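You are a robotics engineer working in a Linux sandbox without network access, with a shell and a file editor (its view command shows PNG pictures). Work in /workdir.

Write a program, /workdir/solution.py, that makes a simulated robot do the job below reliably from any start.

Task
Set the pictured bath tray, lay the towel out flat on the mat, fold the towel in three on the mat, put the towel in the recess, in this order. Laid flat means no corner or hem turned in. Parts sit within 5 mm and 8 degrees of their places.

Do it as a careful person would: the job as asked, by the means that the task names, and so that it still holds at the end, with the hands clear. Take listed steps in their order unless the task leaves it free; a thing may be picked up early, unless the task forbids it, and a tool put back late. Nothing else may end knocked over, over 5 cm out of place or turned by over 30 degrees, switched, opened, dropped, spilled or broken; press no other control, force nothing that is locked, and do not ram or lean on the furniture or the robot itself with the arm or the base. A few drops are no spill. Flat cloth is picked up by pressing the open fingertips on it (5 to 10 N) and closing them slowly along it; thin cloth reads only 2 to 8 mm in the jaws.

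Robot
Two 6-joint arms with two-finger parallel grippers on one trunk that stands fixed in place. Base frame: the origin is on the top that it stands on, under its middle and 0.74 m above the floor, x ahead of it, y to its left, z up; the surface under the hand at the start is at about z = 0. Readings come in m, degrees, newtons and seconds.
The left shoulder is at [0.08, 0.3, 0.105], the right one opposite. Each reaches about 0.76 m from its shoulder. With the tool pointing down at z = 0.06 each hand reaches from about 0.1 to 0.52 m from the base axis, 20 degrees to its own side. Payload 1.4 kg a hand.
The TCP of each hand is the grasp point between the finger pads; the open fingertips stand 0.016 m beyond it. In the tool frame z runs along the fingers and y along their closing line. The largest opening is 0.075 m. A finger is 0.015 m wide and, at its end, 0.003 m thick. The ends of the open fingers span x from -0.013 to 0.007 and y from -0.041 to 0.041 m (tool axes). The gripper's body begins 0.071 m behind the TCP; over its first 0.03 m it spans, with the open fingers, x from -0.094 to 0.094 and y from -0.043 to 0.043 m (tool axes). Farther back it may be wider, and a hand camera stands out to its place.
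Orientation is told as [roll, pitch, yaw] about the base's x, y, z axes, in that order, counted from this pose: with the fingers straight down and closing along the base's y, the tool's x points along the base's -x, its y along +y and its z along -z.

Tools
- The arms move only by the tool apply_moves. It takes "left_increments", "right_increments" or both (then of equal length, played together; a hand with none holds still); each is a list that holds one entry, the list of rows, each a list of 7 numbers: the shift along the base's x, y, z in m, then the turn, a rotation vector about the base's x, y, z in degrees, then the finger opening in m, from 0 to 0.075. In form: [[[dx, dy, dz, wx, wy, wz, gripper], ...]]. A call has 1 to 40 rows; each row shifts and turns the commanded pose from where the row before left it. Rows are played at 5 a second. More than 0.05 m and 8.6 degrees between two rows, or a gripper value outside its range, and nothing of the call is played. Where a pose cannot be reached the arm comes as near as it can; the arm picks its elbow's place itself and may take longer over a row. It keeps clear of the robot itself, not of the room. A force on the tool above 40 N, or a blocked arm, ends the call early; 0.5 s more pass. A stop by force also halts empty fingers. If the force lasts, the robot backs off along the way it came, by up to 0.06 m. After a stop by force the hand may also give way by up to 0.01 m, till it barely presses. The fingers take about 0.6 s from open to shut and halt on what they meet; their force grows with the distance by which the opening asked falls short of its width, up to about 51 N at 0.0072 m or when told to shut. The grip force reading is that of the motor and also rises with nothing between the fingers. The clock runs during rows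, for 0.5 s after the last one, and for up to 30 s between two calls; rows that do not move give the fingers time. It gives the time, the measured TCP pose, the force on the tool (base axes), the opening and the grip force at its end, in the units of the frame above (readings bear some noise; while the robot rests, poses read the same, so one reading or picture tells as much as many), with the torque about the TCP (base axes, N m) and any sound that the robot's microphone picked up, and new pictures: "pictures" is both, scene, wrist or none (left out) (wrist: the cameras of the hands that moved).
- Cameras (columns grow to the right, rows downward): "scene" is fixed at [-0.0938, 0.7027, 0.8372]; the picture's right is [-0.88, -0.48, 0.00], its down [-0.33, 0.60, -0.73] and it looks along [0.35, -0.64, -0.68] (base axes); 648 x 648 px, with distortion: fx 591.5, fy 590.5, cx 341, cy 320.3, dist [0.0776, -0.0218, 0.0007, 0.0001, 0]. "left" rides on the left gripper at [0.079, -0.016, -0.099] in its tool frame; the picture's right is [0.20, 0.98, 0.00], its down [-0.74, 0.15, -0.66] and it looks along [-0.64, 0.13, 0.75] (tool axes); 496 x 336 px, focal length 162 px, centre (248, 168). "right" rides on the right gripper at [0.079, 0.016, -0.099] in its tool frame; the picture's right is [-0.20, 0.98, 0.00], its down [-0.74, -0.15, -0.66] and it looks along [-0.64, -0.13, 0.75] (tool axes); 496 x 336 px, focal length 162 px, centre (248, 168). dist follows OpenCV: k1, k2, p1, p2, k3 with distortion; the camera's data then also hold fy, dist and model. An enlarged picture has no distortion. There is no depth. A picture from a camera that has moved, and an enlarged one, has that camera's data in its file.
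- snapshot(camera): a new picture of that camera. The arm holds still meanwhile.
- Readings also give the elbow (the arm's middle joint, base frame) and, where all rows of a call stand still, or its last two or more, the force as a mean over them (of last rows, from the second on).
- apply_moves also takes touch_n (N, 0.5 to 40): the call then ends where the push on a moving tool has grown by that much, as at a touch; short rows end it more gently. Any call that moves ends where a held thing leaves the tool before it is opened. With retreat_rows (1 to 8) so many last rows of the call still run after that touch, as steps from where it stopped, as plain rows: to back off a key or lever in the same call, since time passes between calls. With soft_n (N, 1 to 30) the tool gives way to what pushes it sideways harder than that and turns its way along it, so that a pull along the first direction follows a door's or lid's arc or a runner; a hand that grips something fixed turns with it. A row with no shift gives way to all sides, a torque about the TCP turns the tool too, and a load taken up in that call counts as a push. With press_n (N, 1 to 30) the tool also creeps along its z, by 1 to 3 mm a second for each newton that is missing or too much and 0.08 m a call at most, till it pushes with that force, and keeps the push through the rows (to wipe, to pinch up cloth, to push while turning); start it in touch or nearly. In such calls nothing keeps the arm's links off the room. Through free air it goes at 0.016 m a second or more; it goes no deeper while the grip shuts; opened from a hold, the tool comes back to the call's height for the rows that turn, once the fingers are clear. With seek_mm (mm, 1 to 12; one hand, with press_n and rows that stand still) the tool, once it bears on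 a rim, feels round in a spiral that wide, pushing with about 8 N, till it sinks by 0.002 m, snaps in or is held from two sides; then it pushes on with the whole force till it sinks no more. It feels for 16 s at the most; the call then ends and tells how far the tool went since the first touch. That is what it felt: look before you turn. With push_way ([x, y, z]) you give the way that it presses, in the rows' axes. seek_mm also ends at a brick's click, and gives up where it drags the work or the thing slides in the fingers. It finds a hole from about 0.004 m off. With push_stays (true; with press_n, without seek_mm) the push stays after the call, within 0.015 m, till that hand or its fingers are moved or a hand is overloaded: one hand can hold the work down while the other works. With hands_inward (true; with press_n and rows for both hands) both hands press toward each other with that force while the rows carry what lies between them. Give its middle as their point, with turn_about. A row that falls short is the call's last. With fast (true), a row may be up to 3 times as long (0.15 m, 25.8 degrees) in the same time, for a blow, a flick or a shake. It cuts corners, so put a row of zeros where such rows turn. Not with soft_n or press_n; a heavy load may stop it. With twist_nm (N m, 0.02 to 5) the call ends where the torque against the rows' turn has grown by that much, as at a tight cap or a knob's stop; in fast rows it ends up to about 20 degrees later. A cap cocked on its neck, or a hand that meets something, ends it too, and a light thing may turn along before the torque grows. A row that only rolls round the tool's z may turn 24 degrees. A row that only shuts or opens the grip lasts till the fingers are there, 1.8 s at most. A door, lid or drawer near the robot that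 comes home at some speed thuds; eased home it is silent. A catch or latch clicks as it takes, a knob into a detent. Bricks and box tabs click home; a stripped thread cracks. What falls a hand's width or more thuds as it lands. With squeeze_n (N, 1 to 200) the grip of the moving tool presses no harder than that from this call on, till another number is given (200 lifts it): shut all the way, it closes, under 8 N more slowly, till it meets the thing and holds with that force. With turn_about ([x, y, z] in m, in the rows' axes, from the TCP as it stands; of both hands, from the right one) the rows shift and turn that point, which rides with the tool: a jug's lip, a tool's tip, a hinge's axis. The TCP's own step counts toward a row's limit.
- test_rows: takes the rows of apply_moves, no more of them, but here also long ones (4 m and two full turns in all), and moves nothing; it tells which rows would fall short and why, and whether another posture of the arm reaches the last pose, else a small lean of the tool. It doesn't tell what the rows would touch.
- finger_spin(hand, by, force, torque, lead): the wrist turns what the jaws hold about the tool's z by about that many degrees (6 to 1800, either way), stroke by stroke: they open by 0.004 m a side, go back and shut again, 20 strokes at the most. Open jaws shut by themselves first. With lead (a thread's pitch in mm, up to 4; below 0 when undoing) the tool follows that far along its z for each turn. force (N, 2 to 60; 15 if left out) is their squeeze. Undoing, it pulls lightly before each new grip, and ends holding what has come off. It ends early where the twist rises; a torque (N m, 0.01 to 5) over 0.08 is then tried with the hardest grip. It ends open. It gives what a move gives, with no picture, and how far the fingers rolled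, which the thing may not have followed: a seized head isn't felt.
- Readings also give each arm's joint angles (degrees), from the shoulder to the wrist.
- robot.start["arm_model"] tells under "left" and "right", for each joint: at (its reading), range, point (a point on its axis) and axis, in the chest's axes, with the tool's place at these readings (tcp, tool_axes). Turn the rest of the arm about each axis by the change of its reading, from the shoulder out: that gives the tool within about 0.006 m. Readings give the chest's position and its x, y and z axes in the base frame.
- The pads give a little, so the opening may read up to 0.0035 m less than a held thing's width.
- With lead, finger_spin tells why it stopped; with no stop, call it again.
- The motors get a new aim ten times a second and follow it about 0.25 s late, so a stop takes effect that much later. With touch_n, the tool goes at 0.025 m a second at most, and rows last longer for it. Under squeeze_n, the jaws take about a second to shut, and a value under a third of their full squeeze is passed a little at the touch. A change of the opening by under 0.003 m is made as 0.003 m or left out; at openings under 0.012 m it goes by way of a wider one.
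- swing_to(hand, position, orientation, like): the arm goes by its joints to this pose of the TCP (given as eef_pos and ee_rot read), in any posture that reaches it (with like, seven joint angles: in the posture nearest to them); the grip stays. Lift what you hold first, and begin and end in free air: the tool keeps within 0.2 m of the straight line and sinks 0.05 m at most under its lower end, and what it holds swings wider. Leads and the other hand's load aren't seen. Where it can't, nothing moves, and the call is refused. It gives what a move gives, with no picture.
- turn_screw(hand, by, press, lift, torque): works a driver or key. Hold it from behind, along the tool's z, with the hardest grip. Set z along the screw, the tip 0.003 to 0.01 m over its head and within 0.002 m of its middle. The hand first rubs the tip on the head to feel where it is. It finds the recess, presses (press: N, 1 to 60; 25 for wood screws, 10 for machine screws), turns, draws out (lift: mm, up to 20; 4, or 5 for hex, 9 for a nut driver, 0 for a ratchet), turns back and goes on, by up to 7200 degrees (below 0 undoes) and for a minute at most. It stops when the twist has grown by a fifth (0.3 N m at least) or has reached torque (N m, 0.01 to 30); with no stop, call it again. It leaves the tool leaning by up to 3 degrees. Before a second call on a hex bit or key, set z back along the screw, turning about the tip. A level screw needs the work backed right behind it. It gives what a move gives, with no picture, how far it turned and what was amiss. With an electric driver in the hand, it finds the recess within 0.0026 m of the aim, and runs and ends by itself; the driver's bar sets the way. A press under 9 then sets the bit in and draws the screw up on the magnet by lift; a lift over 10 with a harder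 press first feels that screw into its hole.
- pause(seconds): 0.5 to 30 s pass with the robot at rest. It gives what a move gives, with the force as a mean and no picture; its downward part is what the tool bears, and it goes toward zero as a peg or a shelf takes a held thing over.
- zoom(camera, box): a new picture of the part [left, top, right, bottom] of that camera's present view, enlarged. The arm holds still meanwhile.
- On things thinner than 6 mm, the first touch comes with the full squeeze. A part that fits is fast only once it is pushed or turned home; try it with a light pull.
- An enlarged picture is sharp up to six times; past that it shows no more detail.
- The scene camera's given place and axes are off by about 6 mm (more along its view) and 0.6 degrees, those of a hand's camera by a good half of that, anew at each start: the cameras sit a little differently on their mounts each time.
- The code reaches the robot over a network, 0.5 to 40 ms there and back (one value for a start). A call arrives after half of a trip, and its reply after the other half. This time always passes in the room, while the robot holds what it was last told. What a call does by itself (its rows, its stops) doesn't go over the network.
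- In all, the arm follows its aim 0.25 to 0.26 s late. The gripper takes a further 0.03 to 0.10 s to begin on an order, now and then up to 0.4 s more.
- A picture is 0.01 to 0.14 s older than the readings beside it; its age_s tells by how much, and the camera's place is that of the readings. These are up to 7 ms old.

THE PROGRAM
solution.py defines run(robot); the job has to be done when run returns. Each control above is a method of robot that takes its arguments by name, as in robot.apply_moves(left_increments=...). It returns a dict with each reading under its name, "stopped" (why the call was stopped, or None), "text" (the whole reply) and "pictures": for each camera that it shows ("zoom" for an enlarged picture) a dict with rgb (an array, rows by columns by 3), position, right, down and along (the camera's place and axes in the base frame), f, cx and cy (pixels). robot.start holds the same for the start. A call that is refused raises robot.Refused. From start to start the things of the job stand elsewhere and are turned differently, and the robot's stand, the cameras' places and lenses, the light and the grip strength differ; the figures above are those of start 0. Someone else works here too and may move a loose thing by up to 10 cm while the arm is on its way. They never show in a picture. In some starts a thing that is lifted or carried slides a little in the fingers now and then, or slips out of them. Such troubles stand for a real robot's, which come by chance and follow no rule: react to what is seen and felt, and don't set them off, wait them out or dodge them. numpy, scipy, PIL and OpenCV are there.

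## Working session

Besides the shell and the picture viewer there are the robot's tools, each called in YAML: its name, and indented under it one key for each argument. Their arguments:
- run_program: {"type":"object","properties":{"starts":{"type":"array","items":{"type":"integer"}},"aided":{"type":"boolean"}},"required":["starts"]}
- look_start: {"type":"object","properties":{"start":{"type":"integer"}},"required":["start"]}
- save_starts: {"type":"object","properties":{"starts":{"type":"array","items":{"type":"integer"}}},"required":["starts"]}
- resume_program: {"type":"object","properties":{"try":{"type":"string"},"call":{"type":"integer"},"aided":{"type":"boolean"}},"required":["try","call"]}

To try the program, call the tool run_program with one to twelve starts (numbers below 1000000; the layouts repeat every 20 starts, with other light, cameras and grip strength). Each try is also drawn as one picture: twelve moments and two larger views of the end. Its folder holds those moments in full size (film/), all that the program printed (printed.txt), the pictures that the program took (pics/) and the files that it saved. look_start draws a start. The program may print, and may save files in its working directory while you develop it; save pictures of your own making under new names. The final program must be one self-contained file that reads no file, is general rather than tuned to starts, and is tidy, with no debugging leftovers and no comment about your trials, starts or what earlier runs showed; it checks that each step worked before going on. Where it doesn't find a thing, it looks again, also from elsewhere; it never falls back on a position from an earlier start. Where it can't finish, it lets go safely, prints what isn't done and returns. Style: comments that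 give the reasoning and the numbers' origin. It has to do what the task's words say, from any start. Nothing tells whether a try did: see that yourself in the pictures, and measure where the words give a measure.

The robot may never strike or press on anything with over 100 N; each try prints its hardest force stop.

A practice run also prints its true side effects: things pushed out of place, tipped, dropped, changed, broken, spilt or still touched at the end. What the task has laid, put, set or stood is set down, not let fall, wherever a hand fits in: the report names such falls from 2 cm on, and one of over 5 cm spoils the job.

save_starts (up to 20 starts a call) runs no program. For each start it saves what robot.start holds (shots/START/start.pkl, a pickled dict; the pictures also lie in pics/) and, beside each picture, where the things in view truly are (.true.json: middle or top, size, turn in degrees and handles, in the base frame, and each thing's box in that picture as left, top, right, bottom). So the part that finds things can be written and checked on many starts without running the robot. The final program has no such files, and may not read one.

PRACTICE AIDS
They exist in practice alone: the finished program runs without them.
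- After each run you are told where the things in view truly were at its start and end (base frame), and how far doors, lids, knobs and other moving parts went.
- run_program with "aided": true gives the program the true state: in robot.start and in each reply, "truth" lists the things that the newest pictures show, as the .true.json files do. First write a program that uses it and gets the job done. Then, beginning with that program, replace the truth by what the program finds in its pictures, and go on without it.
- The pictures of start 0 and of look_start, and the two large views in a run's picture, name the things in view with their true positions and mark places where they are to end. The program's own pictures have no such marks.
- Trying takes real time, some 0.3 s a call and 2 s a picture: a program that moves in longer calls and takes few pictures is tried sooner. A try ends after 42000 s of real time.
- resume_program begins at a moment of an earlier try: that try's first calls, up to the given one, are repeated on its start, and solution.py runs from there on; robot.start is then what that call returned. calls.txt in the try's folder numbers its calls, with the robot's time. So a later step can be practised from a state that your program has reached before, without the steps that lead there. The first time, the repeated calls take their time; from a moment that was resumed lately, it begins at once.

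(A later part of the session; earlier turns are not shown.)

```bash
cd /workdir; cat src/c_motion.py
```

```text
# ---------------------------------------------------------------- keeping clear

class Room:
    """What the arms must keep clear of."""

    def __init__(self, survey):
        self.survey = survey
        self.things = {}  # the tray's parts by name, as far as they have been found
        self.strangers = np.zeros((0, 4))  # balls round whatever else stands about

    def clearance(self, balls, but=()):
        """The least gap between the balls and the room, leaving out the things named."""
        points, tray = balls[:, :3], self.survey.tray
        local = apply(inverse(tray), points)
        # The scene camera's post rises between the arms.
        gaps = [card_clearance(points, tray), WALL_X - local[:, 0],
                np.hypot(np.maximum(points[:, 0] - 0.05, 0), points[:, 1]) - 0.05]
        if "table" not in but:
            gaps.append(points[:, 2])
        if "tray" not in but:
            gaps.append(solid_distance(abs(local) - np.r_[TRAY_HALF, TRAY_TOP]))
        least = (np.min(gaps, axis=0) - balls[:, 3]).min()
        low = balls[points[:, 2] - balls[:, 3] < 0.14]
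        if len(low):
            reach = low[:, :3].min(axis=0) - 0.11, low[:, :3].max(axis=0) + 0.11
            for name, thing in self.things.items():
                if name not in but and (thing.middle > reach[0]).all() and (thing.middle < reach[1]).all():
                    least = min(least, (thing.distance(low[:, :3]) - low[:, 3]).min())
            strangers = self.strangers[((self.strangers[:, :3] > reach[0]) & (self.strangers[:, :3] < reach[1])).all(axis=1)]
            if len(strangers):
                least = min(least, ball_gaps(low, strangers).min())
        return float(least)

    def note_strangers(self, views, spots):
        """Put balls round whatever else stands on these spots: what looks colourful from every side.

        White caps and labels pass for table, so a tall thing is taken to be as tall as a bottle."""
        tray = self.survey.tray
        known = [thing.corners() for thing in self.things.values()]
        known += [apply(tray, box_corners(*np.outer(TRAY_HALF, (-1, 1)), (0, TRAY_TOP))), apply(tray, CARD)]
        views = [view.without(known) for view in views]
        spots = spots[inside_rectangle(spots, self.survey.places[:3], TRAY_HALF) < -0.01]
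        for z, heights in ((0.01, [0.008]), (0.05, [0.03, 0.055, 0.078])):
            points, colourful, witnesses = spots + z * UP, True, 0
            old = self.strangers[np.isin(self.strangers[:, 2], heights)]
            for view in views:
                pixels = view.project(points)
                behind = apply(inverse(tray), view.on_plane(pixels, 0.0))
                shown = view.shows(pixels) & (view.depth(points) > 0.03) & (behind[:, 0] < WALL_X - 0.02)
                colourful = colourful & (~shown | (view.sample(pixels, view.looks(like_clutter)) > 0.3))
                witnesses = witnesses + shown
            # What was noted earlier stays only where these pictures don't show the place.
            stale = cdist(old[:, :2], points[witnesses >= 2, :2]).min(axis=1, initial=1) < 0.005
            points = points[colourful & (witnesses >= 2) & (card_clearance(points, tray) > 0.02)]
            for thing in self.things.values():
                points = points[thing.distance(points) > 0.012]
                stale |= thing.distance(old[:, :3] * [1, 1, 0]) < 0.012
            cells, counts = np.unique(np.round(points[:, :2] / 0.012), axis=0, return_counts=True)
            balls = [[*(0.012 * cell), height, 0.013] for cell in cells[counts > 2] for height in heights]
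            self.strangers = np.vstack([self.strangers[~np.isin(self.strangers[:, 2], heights)], old[~stale], *balls])


# ---------------------------------------------------------------- moving and looking

def paced(curves, step=0.035, turn=5.5 * DEG):
    """Paths of equal length along curves {arm: share -> posture}, easing in and out.

    The default steps leave room under a row's limits (0.05 m, 8.6 degrees) for the joints' lag."""
    def posture(curve, share):
        q = curve(share)
        if q is None:
            raise Trouble("a pose on the way is out of reach")
        return q

    shares, costs = np.linspace(0, 1, 13), np.full(12, 1e-6)
    for arm, curve in curves.items():
        tools = [arm.chain(posture(curve, share))[0] for share in shares]
        costs = np.maximum(costs, [max(norm(b[:3, 3] - a[:3, 3]) / step, norm(rotvec(b[:3, :3] @ a[:3, :3].T)) / turn)
                                   for a, b in zip(tools, tools[1:])])
    count = math.ceil(costs.sum() + (1.5 if costs.sum() > 0.3 else 0))
    rows = np.arange(count) + 0.5
    speeds = np.minimum(1, np.minimum(rows / 1.2, (count - rows) / 1.8))
    shares = np.interp(np.cumsum(speeds) / speeds.sum(), np.r_[0, np.cumsum(costs)] / costs.sum(), shares)
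    return {arm: [posture(curve, share) for share in shares] for arm, curve in curves.items()}


def straight(arm, goal, start=None):
    """The curve that takes the hand along a straight line."""
    start = arm.hand() if start is None else start
    return lambda share: arm.solve(between(start, goal, share), margin=0.0)


def tips_at(place, axes):
    """The pose with the middle of the fingertips at this place."""
    return pose(place - TIP * axes[:, 2], axes)


def tips_of(tool):
    return apply(tool, [0, 0, TIP])


def bearing_edge(tilt):
    """The point of the fingertips (tool frame) that bears on a level top; a lean brings their edge down."""
    return np.array([0.006 * np.clip(tilt / (14 * DEG), -1, 1), 0, TIP])


def leaning(arm, tool):
    """The posture for a pose, with the fingers leant about their tips as little as reach needs:
    outward when far or high, inward when close to the arm's foot."""
    tips = tips_of(tool)

    def leant(angle):
        q = arm.solve(tips_at(tips, rot(angle * level(arm.bearing(tips) - 90 * DEG)) @ tool[:3, :3]), 4.5 * DEG)
        return q if q is not None and arm.own_gap(q) > 0 else None

    angles = np.radians(sorted(range(-48, 84, 6), key=abs))
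    enough = next((angle for angle in angles if leant(angle) is not None), None)
    if enough is None:
        return None
    for step in np.sign(enough) * np.radians([3, 1.5, 0.75, 0.4, 0.2]) if enough else ():
        if leant(enough - step) is not None:
            enough -= step
    return leant(enough)


def through(arm, poses):
    """The curve on which the fingertips go straight from each pose to the next."""
    def posture(share):
        k = min(int(share * (len(poses) - 1)), len(poses) - 2)
        part, (a, b) = share * (len(poses) - 1) - k, poses[k:k + 2]
        return leaning(arm, tips_at(tips_of(a) + part * (tips_of(b) - tips_of(a)), between(a, b, part)[:3, :3]))
    return posture


def by_joints(start, goal):
    return lambda share: start + share * (goal - start)


class Rig:
    """Both arms with their cameras, and what is known of the room."""

    def __init__(self, robot):
        self.robot = robot
        self.arms = self.left, self.right = [Arm(name, robot.start) for name in ("left", "right")]
        self.survey = self.room = None
        self.casts = {arm: [] for arm in self.arms}
        self.lookouts = {arm: self.list_lookouts(arm) for arm in self.arms}

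    def other(self, arm):
        return self.left if arm is self.right else self.right

    def call(self, control, **arguments):
        try:
            return getattr(self.robot, control)(**arguments)
        except self.robot.Refused as refusal:
            raise Trouble(f"the robot refused {control}: {refusal}") from refusal

    def play(self, paths, grips=None, rest=0, **options):
        """Run paths {arm: postures}, with openings {arm: one a row}; returns why it stopped, or None."""
        grips = {arm: list((grips or {}).get(arm, [arm.grip])) for arm in paths}
        count = max(len(rows) for rows in [*paths.values(), *grips.values()]) + rest
        commands = {arm: arm.aims(path) for arm, path in paths.items()}
        for arm in paths:
            commands[arm] += commands[arm][-1:] * (count + 1 - len(commands[arm]))
            grips[arm] += grips[arm][-1:] * (count - len(grips[arm]))
        row = 0
        while row < count:  # halve the rows that reversing joints have made too long
            steps = np.array([arm.rows(commands[arm][row:row + 2], [0])[0] for arm in paths])
            if max(np.linalg.norm(steps[:, :3], axis=1) / 0.049) < 1 > max(np.linalg.norm(steps[:, 3:6], axis=1) / 8.4):
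                row += 1
                continue
            for arm in paths:
                commands[arm].insert(row + 1, (commands[arm][row] + commands[arm][row + 1]) / 2)
                grips[arm].insert(row, grips[arm][row])
            count += 1
        for first in range(0, count, 40):
            rows = {arm: arm.rows(commands[arm][first:first + 41], grips[arm][first:first + 40]) for arm in paths}
            before = {arm: arm.q for arm in paths}
            reply = self.call("apply_moves", **options,
                              **{arm.name + "_increments": [np.array(rows[arm]).tolist()] for arm in paths})
            for arm in self.arms:
                arm.read(reply)
            # The guard against self-collision cuts rows short without stopping the call.
            short = any(float(way) > 0.003 for way in re.findall(r"short by ([\d.]+) m", reply["text"]))
            stopped = reply["stopped"] or ("cut short by the robot's guard" if short else None)
            for arm in paths:
                arm.grip = rows[arm][-1][6]
                arm.margin = min(arm.margin + 0.005 * short, 0.015)
                arm.anchor(before[arm], None if stopped or "press_n" in options else commands[arm][first:first + 41])
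            if stopped:
                return stopped
        return None

    def move(self, paths, grips=None, rest=0, **options):
        """As `play`, for moves that nothing should stop."""
        stopped = self.play(paths, grips, rest, **options)
        if stopped:
            raise Trouble(f"a move was {stopped}")

    def set_grip(self, widths, rest=0, **options):
        self.move({arm: [] for arm in widths}, {arm: [width] for arm, width in widths.items()}, rest, **options)

    def slide(self, goals, step=0.035, rest=0):
        """Take the hands {arm: pose} there along straight lines."""
        self.move(paced({arm: straight(arm, goal) for arm, goal in goals.items()}, step), rest=rest)

    def sweep(self, keys, step=0.03, grips=None, **options):
        """Take the fingertips through poses {arm: [pose, ...]}, leaning the hands as reach needs."""
        self.move(paced({arm: through(arm, [arm.hand(), *poses]) for arm, poses in keys.items()}, step), grips, **options)

    def settle(self, goals, within=0.001):
        """Work off what friction has left of the way to the poses."""
        for _ in range(3):
            off = {arm: arm.solve(goal, margin=0.0) for arm, goal in goals.items()
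                   if norm(arm.hand()[:3, 3] - goal[:3, 3]) > within}
            off = {arm: by_joints(arm.q, q) for arm, q in off.items() if q is not None}
            if off:
                self.move(paced(off), rest=1)

    def gap(self, arm, q, width=None, load=(), beside=None, near=()):
        """The arm's clearance in a posture, also from its own foot and the other arm.

        `load` are points that ride with the tool, `beside` is the other arm's posture, and
        `near` names what fingers and load are meant to come close to."""
        tool, other, links = arm.hand(q), self.other(arm), arm.links_as_balls(q)
        finger = FINGER_SKIN + [0, (arm.width if width is None else width) / 2, 0]
        fingers = as_balls(apply(tool, np.vstack([finger, finger * [1, -1, 1], *load])))
        body = np.vstack([as_balls(apply(tool, BODY_SKIN)), links])
        to_other = ball_gaps(np.vstack([fingers, body]), other.bulk(other.q if beside is None else beside)).min()
        # The guard keeps the arms up to 20 mm farther apart than these balls do.
        return min(self.room.clearance(fingers, near), self.room.clearance(body), arm.own_gap(q),
                   to_other - 0.022 - arm.margin)

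    def route(self, arm, goal, **options):
        """Postures to pass on the way to a goal, and the least clearance on that way."""
        def leaning_back(q, angle):  # raises the hand and draws it in
            return q - [0, angle * DEG, 0, 0, 0, 0]

        # Near its ends a way cannot be clearer than the ends themselves.
        ends = [self.gap(arm, q, **options) for q in (arm.q, goal)]
        best = (-math.inf, None)
        for up, down in ((0, 0), (0, 12), (12, 0), (15, 15), (30, 30), (45, 45)):
            stops = [arm.q] + [leaning_back(arm.q, up)] * (up > 0) + [leaning_back(goal, down)] * (down > 0) + [goal]
            way = [a + share * (b - a) for a, b in zip(stops, stops[1:])
                   for share in np.linspace(0, 1, 2 + int(abs(b - a).max() / (4 * DEG)))]
            least = min(self.gap(arm, q, **options) for q in way)
            if least > best[0]:
                best = (least, stops)
            if least > min(0.025, min(ends) - 0.003):
                break
        return best[1], best[0] - min(0.0, *ends)

    def travel(self, arm, goal, grip=None, rest=0, **options):
        """Go to a posture through free air."""
        stops, least = self.route(arm, goal, width=max(arm.width, grip or 0), **options)
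        if least < -0.003:
            raise Trouble(f"the {arm.name} arm has no clear way")
        path = [q for a, b in zip(stops, stops[1:]) for q in paced({arm: by_joints(a, b)})[arm]]
        # The fingers wait till the hand has left whatever it stood over.
        self.move({arm: path}, None if grip is None else {arm: [arm.grip] * (len(path) // 2) + [grip] * 3}, rest)

    def travel_together(self, goals, grip=None):
        """Take one or both arms to postures {arm: goal}, at once where that way is clear."""
        if len(goals) == 2:
            paths = paced({arm: by_joints(arm.q, goal) for arm, goal in goals.items()})
            if all(self.gap(arm, q, FULL_OPEN, beside=beside) > 0.015
                   for arm in goals for q, beside in zip(paths[arm], paths[self.other(arm)])):
                return self.move(paths, None if grip is None else {arm: [grip] for arm in goals})
        for arm in sorted(goals, key=lambda arm: -self.route(arm, goals[arm])[1]):
            self.travel(arm, goals[arm], grip)

    def view(self, arm, picture):
        """A hand camera's picture, with both arms masked out."""
        view = View(picture, arm.camera(), self.casts[arm])
        for solid in hand_solids(arm.width):
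            view.hide(apply(arm.hand(), solid))
        other = self.other(arm)
        view.hide_balls(np.vstack([other.bulk(other.q), arm.links_as_balls(arm.q)[6:], other.base, arm.base]))
        return view

    def look(self, arm, covers=()):
        """A picture from where the hand is; if it shows tray or mat, it also feeds the calibration.

        `covers` are convex solids that may hide these, besides the room's things and the towel."""
        picture = self.call("snapshot", camera=arm.name)["pictures"][arm.name]
        arm.read_pose(camera_pose(picture) @ inverse(arm.mount), arm.q)  # the arm may have crept on
        view = self.view(arm, picture)
        if self.survey:
            clear = view.without([*covers, *(thing.corners() for thing in self.room.things.values())])
            clear.hidden[cv2.dilate(view.looks(like_towel), np.ones((5, 5))) > 0.5] = 1
            view.frame, view.fitted = self.survey.locate(clear, arm, arm.q)
        return view

    def look_closer(self, arm, view, points):
        """An enlargement of the part of the last picture that holds these points."""
        pixels = view.project(points)
        low, high = pixels.min(axis=0), pixels.max(axis=0)
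        size = view.size * np.clip(((high - low) / view.size).max(), 1 / 5, 1)
        corner = np.clip((low + high - size) / 2, 0, view.size - size)
        reply = self.call("zoom", camera=arm.name, box=[int(edge) for edge in (*corner, *(corner + size))])
        return self.view(arm, reply["pictures"]["zoom"]).at(view.frame)

    @staticmethod
    def list_lookouts(arm):
        """Postures with the hand above everything on the table, and their cameras' poses."""
        grid = itertools.product([0], (-25, -10, 5, 20, 35, 50), (40, 58, 76, 94, 112), (30, 55, 80),
                                 (40, 65, 90, 115, 140), (-110, -75, -40, 0, 40, 75, 110))
        postures = np.radians(list(grid))
        tools = np.array([arm.chain(q)[0] for q in postures])
        cameras = tools @ arm.mount
        keep = (np.minimum(tools[:, 2, 3], cameras[:, 2, 3]) > 0.145) & (cameras[:, 2, 2] < -0.3)
        return postures[keep], cameras[keep]

    def lookout(self, arm, points, distance, elevation, earlier=()):
        """The posture that best shows the points: from about this distance and elevation,
        from other sides than the earlier views, and without a long way to go."""
        postures, cameras = self.lookouts[arm]
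        blank = View({"rgb": np.zeros((336, 496, 3)), "f": 162, "cx": 248, "cy": 168}, arm.mount)
        for solid in hand_solids(AJAR):
            blank.hide(solid, 0.008)
        blank = blank.at(np.eye(4))
        options, scores = [], []
        for swing in arm.bearing(points.mean(axis=0)) + np.radians(np.arange(-60, 61, 15)):
            frames = pose(arm.foot, rot(swing * UP)) @ pose(-arm.foot) @ cameras
            sights = points - frames[:, None, :3, 3]
            ranges = np.linalg.norm(sights, axis=2)
            pixels = blank.project(sights @ frames[:, :3, :3])
            shown = blank.shows(pixels) * above(np.minimum(pixels, blank.size - pixels).min(axis=2), 14, 8)
            worth = shown * np.exp(-((np.arcsin(-sights[..., 2] / ranges) - elevation) / (35 * DEG)) ** 2
                                   - (np.log(ranges / distance) / 0.8) ** 2)
            novelty = 1.0
            for view in earlier:
                old = (points - view.eye) / np.linalg.norm(points - view.eye, axis=1, keepdims=True)
                parallax = np.linalg.norm(sights / ranges[..., None] - old, axis=2)
                novelty = np.where(view.shows(view.project(points)), 0.6 * np.minimum(novelty, parallax / 0.6 + 0.05), novelty)
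            options.append(postures + [arm.signs[0] * swing, 0, 0, 0, 0, 0])
            scores.append((worth * novelty).mean(axis=1) * shown.mean(axis=1)
                          * np.exp(-0.12 * abs(options[-1] - arm.q).max(axis=1)))
        options, scores, other = np.vstack(options), np.concatenate(scores), self.other(arm)
        best = (0.0, None)
        for k in np.argsort(-scores)[:400]:
            if scores[k] <= best[0]:
                break
            if self.gap(arm, options[k], FULL_OPEN) > 0.035:
                rays = points + np.linspace(0.1, 1, 12)[:, None, None] * (arm.camera(options[k])[:3, 3] - points)
                blocked = (card_clearance(rays, self.survey.tray) < 0).any(axis=0)
                arms = np.vstack([other.bulk(other.q), arm.links_as_balls(options[k])[6:]])
                blocked |= (ball_gaps(as_balls(rays.reshape(-1, 3)), arms) < 0.005).reshape(12, len(points), -1).any(axis=(0, 2))
                best = max(best, (scores[k] * (1 - blocked.mean()) ** 3, k), key=lambda entry: entry[0])
        if best[1] is None:
            raise Trouble(f"the {arm.name} arm has no place to look from")
        return options[best[1]]

    def look_at(self, arm, points, distance, elevation, earlier=()):
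        self.travel(arm, self.lookout(arm, points, distance, elevation, earlier), AJAR, rest=1)
        return self.look(arm)


# The cameras look down from 0.47 m in these postures (degrees), with the hands above the card.
OVERVIEW = {"left": (12, -10, 76, 80, 65, 110), "right": (45, -10, 76, 80, 115, -110)}


def find_workplace(rig):
    """Find tray and mat, and calibrate both arms against them."""
    rig.move(paced({arm: by_joints(arm.q, arm.q - np.radians([0, 25, 0, 0, 0, 0])) for arm in rig.arms}))
    views = []
    for outward_turn in (0, 30, 60):
        goals = {arm: np.radians(OVERVIEW[arm.name]) - [outward_turn * DEG, 0, 0, 0, 0, 0] for arm in rig.arms}
        rig.move(paced({arm: by_joints(arm.q, q) for arm, q in goals.items()}), rest=1)
        scene = rig.call("snapshot", camera="scene")["pictures"]["scene"]
        views += [View(scene, camera_pose(scene))] + [rig.look(arm) for arm in rig.arms]
        tray = find_rectangle(views, like_wood, TRAY_HALF, TRAY_TOP)
        mat = find_rectangle(views, like_mat, np.full(2, MAT_HALF), 0.0)
        if tray is None or mat is None:
            continue
        survey = Survey(rig.arms, tray, mat)
        if any([survey.locate(view.at(arm.camera()), arm, arm.q)[1] for arm, view in zip(rig.arms, views[-2:])]):
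            rig.survey, rig.room = survey, Room(survey)
            return
    raise Trouble("tray and mat were not found")


def calibrate(rig, arm, points):
    """Look at points on tray or mat from three sides in working postures."""
    views = []
    for _ in range(6):
        views.append(rig.look_at(arm, points, 0.22, 55 * DEG, views))
        if sum(view.fitted for view in views) == 3:
            return
    raise Trouble(f"the {arm.name} camera does not recognise tray or mat")
```

```bash
cd /workdir; cat src/d_things.py
```

```text
# ---------------------------------------------------------------- the tray's parts

def ring(half_x, half_y, corner, z, count=24):
    """Points round a rectangle with rounded corners, which is a circle where they meet."""
    turn = (np.arange(count) + 0.5) * 2 * math.pi / count
    ways = np.column_stack([np.cos(turn), np.sin(turn), 0 * turn])
    return np.sign(ways) * [half_x - corner, half_y - corner, 0] + corner * ways + z * UP


def along_outline(points, step):
    """Points at equal steps round a closed outline, and for each the index of its segment."""
    closed = np.vstack([points, points[:1]])
    lengths = np.r_[0, np.cumsum(np.linalg.norm(np.diff(closed, axis=0), axis=1))]
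    places = np.arange(step / 2, lengths[-1], step)
    return (np.column_stack([np.interp(places, lengths, axis) for axis in closed.T]),
            np.searchsorted(lengths, places) - 1)


class Thing:
    """A part of the tray: a stack of prisms, with its frame in the middle of its foot.

    Each piece is (half length, half width, corner radius, top bevel, bottom, top) in mm and its
    material. `mark` numbers the piece whose colour tells it best from everything else."""

    def __init__(self, name, pieces, mark=0):
        self.name, self.frame = name, None
        self.sizes = np.array([piece[:-1] for piece in pieces]) / 1000
        self.materials = [piece[-1] for piece in pieces]
        self.half, self.height = self.sizes[0, :2], self.sizes[-1, -1]
        self.round = self.sizes[0, 0] == self.sizes[0, 2]
        self.levels = self.sizes[:, 4:].mean(axis=1)
        self.mark, self.mark_material = self.levels[mark] * UP, self.materials[mark]
        self.hulls = [np.vstack([ring(x - inset, y - inset, corner - inset, z) for inset, z in
                                 ((0, low), (0, high - 1.5 * bevel), (bevel, high))])
                      for x, y, corner, bevel, low, high in self.sizes]
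        self.skin = np.vstack([along_outline(ring(*self.sizes[0, :3], z), 0.012)[0]
                               for z in np.linspace(0, self.height, 2 + int(self.height / 0.025))])

    @property
    def middle(self):
        return apply(self.frame, self.height / 2 * UP)

    def corners(self, frame=None):
        return apply(self.frame if frame is None else frame, np.vstack(self.hulls))

    def distance(self, points):
        local = apply(inverse(self.frame), points)
        x, y, corner = self.sizes[0, :3]
        return solid_distance(np.stack([solid_distance(abs(local[..., :2]) - [x - corner, y - corner]) - corner,
                                        abs(local[..., 2] - self.height / 2) - self.height / 2], axis=-1))

    def pieces_in(self, view, frame):
        """For each piece, from the farthest to the nearest: its number and its outline in 3D and in pixels."""
        pieces = []
        for k in np.argsort(-abs(self.levels - apply(inverse(frame), view.eye)[2])):
            pixels = view.project(apply(frame, self.hulls[k])).astype(np.float32)
            order = cv2.convexHull(pixels, returnPoints=False)[:, 0]
            pieces.append((k, self.hulls[k][order], pixels[order]))
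        return pieces

    def match(self, frame, views):
        """How well the pictures show it at this pose (1 at best, about 0 for nothing), and how
        many of them show the place. Its pieces must have their colours, and a halo must not."""
        score = weights = shown = 0.0
        middle = apply(frame, self.height / 2 * UP)
        for view in views:
            if view.depth(middle) < 0.02 + self.height / 2:
                continue
            pieces = self.pieces_in(view, frame)
            halo = int(np.clip(0.008 * view.focal[0] / view.depth(middle), 3, 12))
            pixels = np.vstack([outline for _, _, outline in pieces])
            low = np.clip(pixels.min(axis=0) - halo - 1, 0, view.size).astype(int)
            high = np.clip(pixels.max(axis=0) + halo + 2, 0, view.size).astype(int)
            if (high - low).min() < 2:
                continue
            window = np.s_[low[1]:high[1], low[0]:high[0]]
            drawn, clear = np.zeros((high - low)[::-1], np.uint8), view.hidden[window] < 0.1
            for k, _, outline in pieces:
                cv2.fillConvexPoly(drawn, np.round((outline - low - 0.5) * 4).astype(np.int32), int(k) + 1, shift=2)
            share = np.sum((drawn > 0) & clear) / max(cv2.contourArea(cv2.convexHull(pixels)), 1)
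            shown += min(share, 1)
            for likeness in set(self.materials):
                own = np.array([False] + [material is likeness for material in self.materials])[drawn]
                around = cv2.dilate(own.astype(np.uint8), np.ones((3, 3)), iterations=halo) * (drawn == 0) * clear
                colours, area = view.looks(likeness)[window], np.sum(own & clear)
                weight = min(share, 1) * area / (area + 25)
                inside = colours[own & clear].sum() / max(area, 1)
                if likeness is like_pale:  # the table is pale too, so this can only speak against it
                    score += 0.6 * weight * min(inside - 0.7, 0)
                else:
                    score += weight * (inside - 0.7 * np.sum(colours * around) / max(around.sum(), 1))
                    weights += weight
        return score / max(weights, 0.5), shown

    def edges(self, view, frame_of, x):
        """The visible outlines of its pieces, as `fit_edges` wants them."""
        frame = frame_of(x)
        pieces = self.pieces_in(view, frame)
        scale = view.focal[0] / view.depth(apply(frame, self.height / 2 * UP))
        points, normals, kinds = [], [], []
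        for i, (k, outline, pixels) in enumerate(pieces):
            samples, segments = along_outline(outline, max(2.5 / scale, 0.002))
            ways = (np.roll(pixels, -1, axis=0) - pixels)[segments]
            free = [all(cv2.pointPolygonTest(nearer, tuple(map(float, pixel)), True) < -1.5
                        for _, _, nearer in pieces[i + 1:]) for pixel in view.project(apply(frame, samples))]
            points.append(samples[free])
            normals.append((ways[:, ::-1] * [1, -1] / (np.linalg.norm(ways, axis=1, keepdims=True) + 1e-9))[free])
            kinds += [material_ends(self.materials[k])] * sum(free)
        points = np.vstack(points)
        return (view, lambda x: view.project(apply(frame_of(x), points)), np.vstack(normals), np.array(kinds),
                view.focal[0] / np.maximum(view.depth(apply(frame, points)), 0.03))

    def fit(self, frame, views, sigma, axes=None):
        """Its pose fitted to its outlines, and the share of them that was found.

        sigma: how far it may be shifted along and turned about each of `axes` (else the base's)."""
        axes = np.eye(3) if axes is None else axes
        middle = frame @ pose(self.height / 2 * UP)

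        def frame_of(x):
            return nudged(middle, np.r_[axes @ x[:3], axes @ x[3:]]) @ pose(-self.height / 2 * UP)

        views = [view for view in views if view.depth(self.corners(frame)).min() > 0.02]
        x, _, seen, found = fit_edges(lambda x: [self.edges(view, frame_of, x) for view in views],
                                      np.diag(np.square(sigma)))
        return frame_of(x), found / max(seen, 15)

    def confirm(self, frame, views):
        """Its pose refitted as it rests on something level, and a score that nears 2 when colours
        and outlines both agree. The other things and the backgrounds stay under 1."""
        frame, share = self.fit(frame, views, [0.004, 0.004, 0.0007, 0.003, 0.003, 7 * DEG])
        match, shown = self.match(frame, views)
        # A likeness that is half hidden, or in one picture of several only, counts for less.
        return frame, (match + share) * min(1.0, 0.4 + shown / len(views))

    def search(self, views, spots, fallen=False):
        """Its best pose, upright or on its side, with its mark over one of these spots; and the score."""
        if fallen:
            turns = [rot(yaw * DEG * UP) @ rot([90 * DEG, 0, 0]) for yaw in range(0, 360, 20)]
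        else:
            turns = [rot(yaw * DEG * UP) for yaw in ([0] if self.round else range(0, 180, 20))]
        marks = spots + (self.half[1] if fallen else self.mark[2]) * UP
        votes, voters = 0.0, 0.3
        for view in views:
            pixels = view.project(marks[:, None] + 0.007 * BALL[::3])
            shown = view.shows(pixels) & (view.depth(marks) > 0.02)[:, None]
            votes = votes + (shown * view.sample(pixels, view.looks(self.mark_material))).mean(axis=1)
            voters = voters + shown.mean(axis=1)
        votes, found = votes / voters, []
        while len(found) < 20 and (votes.max() > 0.25 or not found):
            mark = marks[votes.argmax()]
            votes = np.where(np.linalg.norm(marks - mark, axis=1) < 0.028, -1, votes)
            found.append(self.climb([pose(mark - turn @ self.mark, turn) for turn in turns], views, 0.008))
        found = [self.climb([frame], views, 0.003)[0] for frame, _ in sorted(found, key=lambda entry: -entry[1])[:4]]
        return max((self.confirm(frame, views) for frame in found), key=lambda entry: entry[1])

    def search_leaning(self, views):
        """Its best pose near the last known one, tipped any way about its foot; and the score."""
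        foot = self.frame[:3, 3]
        frames = [pose(foot + [0, 0, z], rot(tilt * DEG * level(way * DEG))) @ pose(-foot) @ self.frame
                  for tilt in range(10, 60, 10) for way in range(0, 360, 30) for z in (-0.01, 0, 0.01)]
        frames = sorted(frames, key=lambda frame: -self.match(frame, views)[0])[:4]
        frames = [self.fit(self.climb([frame], views, 0.004)[0], views, [0.004] * 3 + [5 * DEG] * 3)[0] for frame in frames]
        return max((self.confirm(frame, views) for frame in frames), key=lambda entry: entry[1])

    def search_slid(self, expected, view, hand):
        """Its best pose after it has slid or turned between the fingers, and the share of outline found."""
        axes, pivot = hand[:3, :3][:, [0, 2, 1]], hand[:3, 3]
        along, across = expected[:3, 2], np.cross(expected[:3, 2], axes[:, 2])
        frames = [pose(pivot, rot(turn * DEG * axes[:, 2])) @ pose(z * along + x * across - pivot) @ expected
                  for turn in range(-48, 49, 6) for z in np.arange(-0.016, 0.009, 0.004) for x in (-0.005, 0, 0.005)]
        frames = sorted(frames, key=lambda frame: -self.match(frame, [view])[0])[:7]
        fits = [self.fit(frame, [view], [0.002] * 3 + [DEG, DEG, 3 * DEG], axes) for frame in frames]
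        return max(fits, key=lambda fit: fit[1] + 0.5 * self.match(fit[0], [view])[0])

    def climb(self, frames, views, step, axes=None):
        """From the best of these poses, shift it along the first two axes (else the base's) and
        turn it about the third for as long as the match gets better."""
        first, second, third = (np.eye(3) if axes is None else axes).T
        best = (frames[0], -math.inf)
        for _ in range(7):
            better = max(((frame, self.match(frame, views)[0]) for frame in frames), key=lambda entry: entry[1])
            if better[1] <= best[1]:
                break
            best, mark = better, apply(better[0], self.mark)
            frames = [shifted(best[0], step * way) for way in (first, -first, second, -second)]
            if not self.round or abs(best[0][:3, 2] @ third) < 0.5:
                frames += [pose(mark, rot(side * 25 * step * third)) @ pose(-mark) @ best[0] for side in (-1, 1)]
        return best


def bottle(name, body, mark):
    # The white bottle's label shows only by its orange rims, whose inner edges lie 1 mm inside it.
    low, high = (19.7, 41.5) if body is like_pale else (18.7, 43)
    return Thing(name, [(15, 15, 15, 0, 0, low, body), (15, 15, 15, 0, low, high, like_pale),
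                        (15, 15, 15, 3, high, 71, body), (12, 12, 12, 1.4, 71, 88, like_black)], mark)


def tray_parts():
    """The parts in the order of the card. Sizes and colours were taken from enlarged pictures."""
    return [bottle("mouthwash", like_teal, 2), bottle("lotion", like_pale, 3), bottle("bath oil", like_purple, 2),
            Thing("tub", [(20, 20, 20, 0, 0, 24.5, like_card), (20, 20, 20, 0, 24.5, 54.5, like_pale),
                          (20, 20, 20, 0, 54.5, 65.5, like_card), (18.3, 18.3, 18.3, 0, 65.5, 74, like_card),
                          (16, 16, 16, 0, 74, 76, like_pale)], 2),
            Thing("lid", [(20.5, 20.5, 20.5, 0.5, 0, 18, like_green)]),
            Thing("dish", [(36, 25, 6, 0.5, 0, 18, like_slate)]),
            Thing("soap", [(27.5, 17.5, 5, 1.6, 0, 21, like_soap)])]
```

```bash
cd /workdir; cat src/e_tray.py
```

```text
# ---------------------------------------------------------------- setting the tray

SURE = 0.85  # a score of `Thing.confirm` that the right thing nearly always passes
SQUEEZE = 12  # newtons: many times any part's weight, and gentle enough for the card tub
DISH_WALL = 0.004
# The height of each part's foot above that of what it sits in or on.
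FLOOR = {"mouthwash": 0.008, "lotion": 0.008, "bath oil": 0.008, "tub": 0.012,
         "lid": 0.066, "dish": 0.016, "soap": 0.004}
# How high above its foot each part is held: the tall ones at the TCP, the flat ones at the
# fingertips, which then stay above the table and above the rim of what receives them.
HOLD_HEIGHT = {"mouthwash": 0.052, "lotion": 0.052, "bath oil": 0.052, "tub": 0.046,
               "lid": 0.004, "dish": 0.008, "soap": 0.011}

# Where a part is to stand, the height of the rim round that place, and what it rests on.
Place = collections.namedtuple("Place", "frame rim support")
# The hand's poses at a part and clear above it, and how wide the fingers stand in between.
Reach = collections.namedtuple("Reach", "cost tool hover opening width")


def holds(thing):
    """Ways to hold a part, grouped by what stays the same when it is turned into its place.

    Each is the tool's pose in the part's frame; the fingers lean only about their closing line."""
    groups = {}
    for spin in range(0, 360, 12 if thing.round else 90):
        lengthwise = not thing.round and spin % 180 == 90
        width, middles = 2 * thing.half[0 if lengthwise else 1], [0.0]
        if width > 0.06:  # the dish is too long for the jaws, but its end walls can be pinched
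            width, middles = DISH_WALL, (thing.half[0] - DISH_WALL / 2) * np.array([-1, 1])
        for tilt, middle in itertools.product(range(-56, 57, 7), middles):
            axes = tool_axes(spin * DEG, tilt * DEG)
            pad = [0, 0, 0] if thing.height > 0.04 else bearing_edge(tilt * DEG)
            hold = pose([middle, 0, HOLD_HEIGHT[thing.name]] - axes @ pad, axes)
            groups.setdefault((tilt, width, np.sign(middle * axes[0, 1])), []).append(hold)
    return groups


def strain(arm, q):
    """A cost for postures near a joint's limit or with the wrist turned far."""
    margins = np.minimum(q - arm.limits[:, 0], arm.limits[:, 1] - q)
    margins[2] = q[2] - 28 * DEG
    return float(np.maximum(1 - margins / (15 * DEG), 0).sum() + abs(q[4] - 90 * DEG) / 3 + abs(q[5]) / 8)


def sits(thing, goal):
    """Whether a part is in its place, with a little to spare on the task's 5 mm and 8 degrees."""
    off = inverse(goal) @ thing.frame
    turn = 0.0 if thing.round else wrap(heading(off[:3, 0]), math.pi)
    return norm(off[:2, 3]) < 0.0045 and abs(off[2, 3]) < 0.004 and off[2, 2] > math.cos(6 * DEG) and abs(turn) < 7 * DEG


class TraySetter:
    """Finds the loose parts and puts each into its place with the arm on the tray's side."""

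    def __init__(self, rig):
        self.rig, self.room = rig, rig.room
        self.arm = min(rig.arms, key=lambda arm: norm(arm.foot[:2] - rig.survey.tray[:2, 3]))
        self.parts = {thing.name: thing for thing in tray_parts()}
        self.placed, self.missed = [], []  # names of the parts that are in place, and of those that were moved
        self.held = self.grasp = self.width = None  # the part in the hand, its pose there, its width

    def seat(self, thing):
        """The place where a part belongs."""
        tray, floor = self.rig.survey.tray, FLOOR[thing.name]
        if thing.name in HOLE_X:
            return Place(tray @ pose([HOLE_X[thing.name], ROW_Y, floor]), TRAY_TOP, "tray")
        if thing.name == "dish":
            return Place(tray @ flat_pose(POCKET_X, ROW_Y, 90 * DEG, floor), TRAY_TOP, "tray")
        base = self.parts["tub" if thing.name == "lid" else "dish"]
        if base.name not in self.placed:
            raise Trouble(f"the {thing.name} has no {base.name} to go on")
        x, y, _ = base.middle
        z = FLOOR[base.name]
        return Place(flat_pose(x, y, heading(base.frame[:3, 0]), z + floor), z + base.height, base.name)

    def parking(self, thing):
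        """A free place on the table, in easy reach, at which to set a part down and take it anew."""
        spots = self.spots(wide=False)[::7]
        spots = spots[abs(np.linalg.norm(spots - self.arm.foot, axis=1) - 0.33) < 0.07]
        spot = max(spots, key=lambda spot: self.room.clearance(as_balls([spot + 0.01 * UP]), ("table", thing.name)))
        return Place(flat_pose(*spot[:2], self.arm.bearing(spot)), 0.0, "table")

    # -- finding

    def spots(self, wide):
        """Where loose parts may be: beside the tray, or else anywhere within the arm's reach."""
        tray, arm = self.rig.survey.tray, self.arm
        spots = apply(tray, table_grid((-0.36, 0.36), (-0.6, 0.3) if wide else (-0.42, -0.13), 0.006).reshape(-1, 3))
        local, from_foot = apply(inverse(tray), spots), spots[:, :2] - arm.foot[:2]
        on_tray = (abs(local[:, :2]) < TRAY_HALF).all(axis=1)
        in_recess = (abs(local[:, :2] - [0, RECESS_Y]) < RECESS_HALF).all(axis=1)
        spots[:, 2] = np.select([in_recess, on_tray], [RECESS_FLOOR, TRAY_TOP])
        on_foot_plate = (abs(from_foot) < [0.06, 0.115]).all(axis=1)
        return spots[~on_foot_plate & (np.linalg.norm(from_foot, axis=1) < 0.72) & (card_clearance(spots, tray) > 0.01)]

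    def take_stock(self, wanted):
        """Find the parts that are still loose, from new sides and farther round till `wanted` is sure."""
        loose = [name for name in ("lid", "mouthwash", "bath oil", "tub", "lotion", "soap", "dish")
                 if name not in self.placed]  # the most distinct ones first
        views = []
        for count in range(1, 12):
            spots = self.spots(wide=count > 7)
            if wanted.frame is not None and count <= 7:  # it can't be far from where it last was
                around = self.spots(wide=True)
                around = around[np.linalg.norm(around[:, :2] - wanted.middle[:2], axis=1) < 0.16]
                spots = around if count > 4 else np.unique(np.vstack([spots, around]).round(6), axis=0)
            views.append(self.rig.look_at(self.arm, spots[::len(spots) // 70 + 1], 0.33, 70 * DEG, views[-3:]))
            if count < 3:
                continue
            found = {name: self.parts[name] for name in self.placed}
            for thing in (self.parts[name] for name in loose):
                frame, score = self.find(thing, views[-3:], spots, found.values())
                note('stock', count, thing.name, round(score, 2), err(self.rig, thing, frame))
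                if score > SURE:
                    thing.frame, found[thing.name] = frame, thing
                elif thing is not wanted and thing.name in self.room.things and not self.gone(thing, views[-3:]):
                    found[thing.name] = thing
            self.room.things = found
            self.room.note_strangers(views[-3:], self.spots(wide=True))
            if len(found) == len(self.parts) or (wanted.name in found and count > 3):
                return
        raise Trouble(f"the {wanted.name} was not found")

    def find(self, thing, views, spots, others):
        """A part's best pose and score: where it last was, else upright, else fallen over, else leaning."""
        views = [view.without([other.corners() for other in others]) for view in views]
        for other in others:
            spots = spots[other.distance(spots) > 0.012]
        best = thing.search(views, spots)
        if thing.frame is not None:
            frame, score = thing.confirm(thing.frame, views)
            if score > SURE and score > best[1] - 0.3:
                return frame, score
        if best[1] < SURE:
            best = max(best, thing.search(views, spots, fallen=True), key=lambda entry: entry[1])
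        if best[1] < SURE and thing.frame is not None:
            best = max(best, thing.search_leaning(views), key=lambda entry: entry[1])
        return best

    def gone(self, thing, views):
        """Whether a part is missing from a place that the pictures show well."""
        views = [view.without([other.corners() for other in self.room.things.values() if other is not thing])
                 for view in views if norm(thing.middle - view.eye) < 0.4]
        return thing.match(thing.frame, views)[1] > 0.8 and thing.climb([thing.frame], views, 0.004)[1] < 0.12

    def inspect(self, thing, frame):
        """A whole and an enlarged picture of a part at about this pose; the rest is masked in the second."""
        view = self.rig.look(self.arm, [thing.corners(frame)])
        close = self.rig.look_closer(self.arm, view, (thing.corners(frame)[::5, None] + 0.022 * BALL[::5]).reshape(-1, 3))
        distance = norm(apply(frame, thing.height / 2 * UP) - view.eye)
        return view, close.without([other.corners() for other in self.room.things.values()
                                    if other is not thing and norm(other.middle - view.eye) < distance - 0.03])

    # -- planning

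    def reach(self, thing, frame, hold, width, near, inserting):
        """The best straight way between a hover and a hold on a part at this pose, or None."""
        rig, arm, tool = self.rig, self.arm, frame @ hold
        if abs(tool[2, 1]) > 0.15 or (inserting and arm.solve(shifted(tool, 0.035 * UP)) is None):
            return None
        load = [apply(inverse(hold), thing.skin)]
        rise = max(thing.corners(frame)[:, 2].max() + 0.02 - tips_of(tool)[2], 0.06)
        best = None
        for back in (UP, UP - tool[:3, 2], -tool[:3, 2])[:1 if tool[2, 2] < -0.99 else 3]:
            hover = shifted(tool, rise * back / max(back[2], 0.3))
            way = [arm.solve(between(tool, hover, share)) for share in (0, 0.35, 0.7, 1)]
            if any(q is None for q in way):
                continue
            for slack, penalty in ((0.016, 0), (0.009, 0.4)) if inserting else ((0.03, 0), (0.018, 0.4)):
                opening = min(width + slack, FULL_OPEN)
                gap = min(rig.gap(arm, q, opening, load, near=(*near, thing.name)) for q in way)
                cost = (strain(arm, way[0]) + strain(arm, way[-1])) / 2 + 0.3 * (back is not UP)
                cost += 2.5 * max(1 - gap / 0.018, 0) ** 2 + penalty
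                if gap > 0.002 and (best is None or cost < best.cost):
                    best = Reach(cost, tool, hover, opening, width)
                if gap > 0.015:
                    return best
        return best

    def best_reach(self, thing, options, width, near, inserting=False):
        """The cheapest reach among (pose of the part, hold) options; the least strained are tried first."""
        postures = [(self.arm.solve(frame @ hold, 4 * DEG), frame, hold) for frame, hold in options]
        ranked = sorted(((strain(self.arm, q), frame, hold) for q, frame, hold in postures if q is not None),
                        key=lambda entry: entry[0])
        best = None
        for least, frame, hold in ranked:
            if best and least > best.cost:
                break
            reach = self.reach(thing, frame, hold, width, near, inserting)
            if reach and (best is None or reach.cost < best.cost):
                best = reach
        return best

    def plan_setting(self, thing, hold, width, place):
        step = 12 if thing.round or place.support == "table" else 180
        options = [(place.frame @ flat_pose(0, 0, turn * DEG), hold) for turn in range(0, 360, step)]
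        return self.best_reach(thing, options, width, ("table", "tray", place.support), inserting=True)

    def plan_picking(self, thing, place):
        """The best reach for the part among those that can also set it down at the place, or None."""
        near = ("table",) if thing.corners()[:, 2].min() < 0.003 else ("table", "tray", "tub", "dish")
        least, best = math.inf, None
        for (tilt, width, _), group in sorted(holds(thing).items(), key=lambda entry: abs(entry[0][0])):
            # Upright fingers across the part's short side give the surest hold.
            cost = abs(tilt) / 45 + 0.5 * (width > 2 * thing.half[1]) + 2.0 * (width == DISH_WALL)
            picking = cost < least and self.best_reach(thing, [(thing.frame, hold) for hold in group], width, near)
            if picking and cost + picking.cost < least:
                setting = self.plan_setting(thing, group[0], width, place)
                if setting and cost + picking.cost + setting.cost < least:
                    least, best = cost + picking.cost + setting.cost, picking
        return best

    # -- doing

    def holding(self):
        return self.held is not None and abs(self.arm.width - self.width) < min(0.006, 0.75 * self.width)

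    def pick(self, thing, place):
        """Take a part, after a last look from above it, so that it can be set down at the place."""
        rig, arm = self.rig, self.arm
        for _ in range(3):
            reach = self.plan_picking(thing, place)
            if reach is None:
                raise Trouble(f"the {thing.name} is out of reach")
            note('pick plan', thing.name, round(reach.cost, 1), 'tilt', round(math.asin(-reach.tool[2, 0]) / DEG), reach.opening, place.support)
            rig.travel(arm, arm.solve(reach.hover), reach.opening, rest=1)
            view, close = self.inspect(thing, thing.frame)
            frame, score = thing.confirm(thing.climb([thing.frame], [close], 0.003)[0], [close])
            note('last look', view.fitted, round(score, 2), err(rig, thing, frame))
            if score < 0.8 * SURE:
                raise Trouble(f"the {thing.name} is no longer where it was")
            for other in self.room.things.values():  # a part that has been moved may now be in the way
                if other.name not in (thing.name, *self.placed, *self.missed) and self.gone(other, [view]):
                    self.missed.append(other.name)
                    raise Trouble(f"the {other.name} is no longer where it was")
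            change, thing.frame = frame @ inverse(thing.frame), frame
            if thing.round and frame[2, 2] > 0.9:  # its turn means nothing
                change = pose(frame[:3, 3] - (inverse(change) @ frame)[:3, 3])
            tool, hover = change @ reach.tool, change @ reach.hover
            if norm(tool[:3, 3] - reach.tool[:3, 3]) < 0.012:
                break
        # The picture tells where the hand truly is; the moves are made relative to that.
        local = arm.camera() @ inverse(view.frame)
        aim, tool, hover = apply(inverse(frame), tool[:3, 3]), local @ tool, local @ hover
        rig.slide({arm: between(hover, tool, 0.25)})
        rig.slide({arm: tool}, step=0.018)
        rig.settle({arm: tool}, 0.0015)
        grasp = inverse(arm.hand()) @ local @ frame
        rig.set_grip({arm: 0.0}, rest=2, squeeze_n=SQUEEZE)
        grasp[1, 3] -= apply(grasp, aim)[1]  # the fingers centre what they grip
        self.held, self.grasp, self.width = thing, grasp, reach.width
        del self.room.things[thing.name]
        note('gripped', arm.width, reach.width, err(rig, thing, thing.frame))
        if not self.holding():
            self.let_go(reach.opening, hover)
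            raise Trouble(f"the fingers missed the {thing.name}")
        rig.slide({arm: between(tool, hover, min(1.0, 0.04 / (hover[2, 3] - tool[2, 3])))}, step=0.02)

    def let_go(self, opening, hover):
        self.held = None
        self.rig.set_grip({self.arm: opening}, rest=1)
        self.rig.slide({self.arm: hover}, step=0.022)

    def track(self):
        """Refit the held part's pose in the hand. Returns what turns a true pose into one for the arm's model."""
        arm, thing = self.arm, self.held
        if not self.holding():
            raise Trouble(f"the {thing.name} has slipped out of the fingers")
        view, close = self.inspect(thing, arm.hand() @ self.grasp)
        close.hidden[:] = 0  # the fingers' masks would hide the part's sides, which tell the most
        local = arm.camera() @ inverse(view.frame)
        hand = inverse(local) @ arm.hand()
        # Between flat pads it can only slide along them and turn about the closing line.
        expected, axes = hand @ self.grasp, hand[:3, :3][:, [0, 2, 1]]
        frame, share = thing.fit(expected, [close], [0.0015, 0.0015, 0.002, DEG, DEG, 1.5 * DEG], axes)
        note('held', view.fitted, round(share, 2), 'at', (frame[:3, 3] * 1000).round(1), err(self.rig, thing, frame))
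        if share < 0.62:
            slid, slid_share = thing.search_slid(expected, close, hand)
            note('   wide', round(slid_share, 2), ((slid - frame)[:3, 3] * 1000).round(1), err(self.rig, thing, slid))
            if slid_share > share + 0.13:
                frame, share = slid, slid_share
        thing.frame = frame if share > 0.3 else expected
        self.grasp = inverse(hand) @ thing.frame
        return local

    def carry_over(self, place):
        """Bring the held part above the place. Returns the reach, and the pose that the part is to get."""
        rig, arm, thing = self.rig, self.arm, self.held
        reach = self.plan_setting(thing, inverse(self.grasp), self.width, place)
        if reach is None:
            raise Trouble(f"the {thing.name} cannot be brought to its place as it is held")
        goal = arm.solve(shifted(reach.tool, (place.rim - place.frame[2, 3] + 0.016) * UP))
        rig.travel(arm, goal, rest=1, load=[apply(self.grasp, thing.skin)], near=("table",))
        return reach, reach.tool @ self.grasp

    def set_down(self, place):
        """Lower the held part into its place, looking at it between the moves, and let go."""
        rig, arm, thing = self.rig, self.arm, self.held
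        depth = place.rim - place.frame[2, 3]
        probe = min(depth, 0.007)  # shallow enough not to tip a part that lands on the rim
        # After a miss the aim is moved, first along the line of sight, where pictures are least sure.
        nudges = [np.array(nudge) * 0.0025 for nudge in ((0, 0), (1, 0), (-1, 0), (0, 1), (0, -1))]
        reach, local, aimed = None, self.track(), 0
        for _ in range(24):
            if reach is None or norm((goal @ inverse(self.grasp) - reach.tool)[:3]) > 0.2:  # it has turned in the hand
                reach, goal = self.carry_over(place)
                local, aimed = self.track(), 0
                continue
            sight = unit((goal[:3, 3] - arm.camera()[:3, 3]) * [1, 1, 0])
            tool = local @ shifted(goal, nudges[0] @ [sight, np.cross(UP, sight)]) @ inverse(self.grasp)
            over = shifted(tool, (depth + 0.003) * UP)
            if norm((arm.hand() - over)[:3, 3]) > 0.003 and aimed < 3:
                rig.slide({arm: over}, step=0.01)
                rig.settle({arm: over}, 0.0008)
                local, aimed = self.track(), aimed + 1
                continue
            rig.settle({arm: over}, 0.001)
            rig.slide({arm: shifted(tool, (depth - probe) * UP)}, step=0.005, rest=1)
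            local = self.track()
            note('probe', ((thing.frame[:3, 3] - goal[:3, 3]) * 1000).round(1), round((arm.hand() - tool)[2, 3] * 1000, 1), depth - probe, LOG[-3][2].get('right_ft_force'))
            if thing.frame[2, 3] < place.rim - probe + 0.004 and thing.frame[2, 2] > math.cos(7 * DEG):
                rig.slide({arm: shifted(arm.hand(), (goal[2, 3] - thing.frame[2, 3] - 0.001) * UP)}, step=0.005, rest=1)
                note('down', round((arm.hand() - tool)[2, 3] * 1000, 1), LOG[-1][2].get('right_ft_force'))
                thing.frame = inverse(local) @ arm.hand() @ self.grasp
                return self.let_go(reach.opening, shifted(arm.hand(), (reach.hover - reach.tool)[:3, 3]))
            rig.slide({arm: shifted(arm.hand(), 0.016 * UP)}, step=0.01)
            local, aimed, nudges = self.track(), 0, nudges[1:]
            if not nudges:
                break
        raise Trouble(f"the {thing.name} does not go into its place")

    def check(self, thing, goal):
        """Measure where a part has come to rest; if it can't be seen there, it stays unknown."""
        _, close = self.inspect(thing, goal)
        fits = [thing.fit(goal, [close], [0.0015, 0.0015, 0.002, 1.5 * DEG, 1.5 * DEG, 3 * DEG]),
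                thing.fit(thing.frame, [close], [0.003, 0.003, 0.004, 5 * DEG, 5 * DEG, 5 * DEG])]
        frame, share = fits[fits[1][1] > fits[0][1] + 0.13]
        score = share + thing.match(frame, [close])[0]
        note('CHECK', thing.name, round(score, 2), np.round([fits[0][1], fits[1][1]], 2), ((frame[:3, 3] - goal[:3, 3]) * 1000).round(1), err(self.rig, thing, frame), TRUTH.get(NAMES[thing.name], {}).get('centre'))
        if score > 0.7 * SURE:
            thing.frame, self.room.things[thing.name] = frame, thing

    def free_hand(self):
        """After trouble: set down whatever is still held, as low as it can go, and raise the hand."""
        rig, arm, thing = self.rig, self.arm, self.held
        if self.holding():
            with excused():
                return self.set_down(self.parking(thing))
        if self.holding():
            skin = apply(arm.hand() @ self.grasp, thing.skin)
            drop = next(z for z in np.arange(0, 1, 0.002) if self.room.clearance(as_balls(skin - z * UP)) < 0.001)
            with excused():
                rig.sweep({arm: [shifted(arm.hand(), -drop * UP)]}, step=0.01)
            thing.frame = arm.hand() @ self.grasp
        opening = max(arm.grip, min(self.width + 0.016, FULL_OPEN)) if thing else arm.grip
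        self.held = None
        with excused():
            rig.set_grip({arm: opening}, rest=1)
            rig.sweep({arm: [shifted(arm.hand(), max(0.13 - arm.hand()[2, 3], 0.01) * UP)]}, step=0.022)

    def put(self, thing):
        """Put a part into its place, starting over from a new look whenever something goes wrong."""
        for attempts_left in range(8, -1, -1):
            place = self.seat(thing)
            if thing.name not in self.room.things:
                self.take_stock(thing)
            if sits(thing, place.frame):
                return self.placed.append(thing.name)
            if attempts_left == 0:
                raise Trouble(f"the {thing.name} could not be put in its place")
            try:
                if self.plan_picking(thing, place) is None:
                    place = self.parking(thing)
                self.pick(thing, place)
                self.set_down(place)
                self.check(thing, thing.frame if place.support == "table" else place.frame)
            except Trouble as trouble:
                print(f"Trying again: {trouble}.")
                note('TROUBLE', trouble)
                self.room.things.pop(thing.name, None)
                self.free_hand()

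    def missing(self):
        return [thing for thing in self.parts.values() if thing.name not in self.placed]

    def review(self):
        """Look along the parts that were put in, and strike off those that are no longer there."""
        things, views = [self.parts[name] for name in self.placed], []
        for _ in range(3 if things else 0):
            views.append(self.rig.look_at(self.arm, np.array([thing.middle for thing in things]), 0.2, 50 * DEG, views))
        for thing in things:
            frame, score = thing.confirm(thing.frame, [view.without([o.corners() for o in things if o is not thing]) for view in views])
            note('review', thing.name, round(score, 2), ((frame - thing.frame)[:3, 3] * 1000).round(1), err(self.rig, thing, frame))
            if self.gone(thing, views):
                note('GONE', thing.name)
                self.placed.remove(thing.name)
                del self.room.things[thing.name]
```

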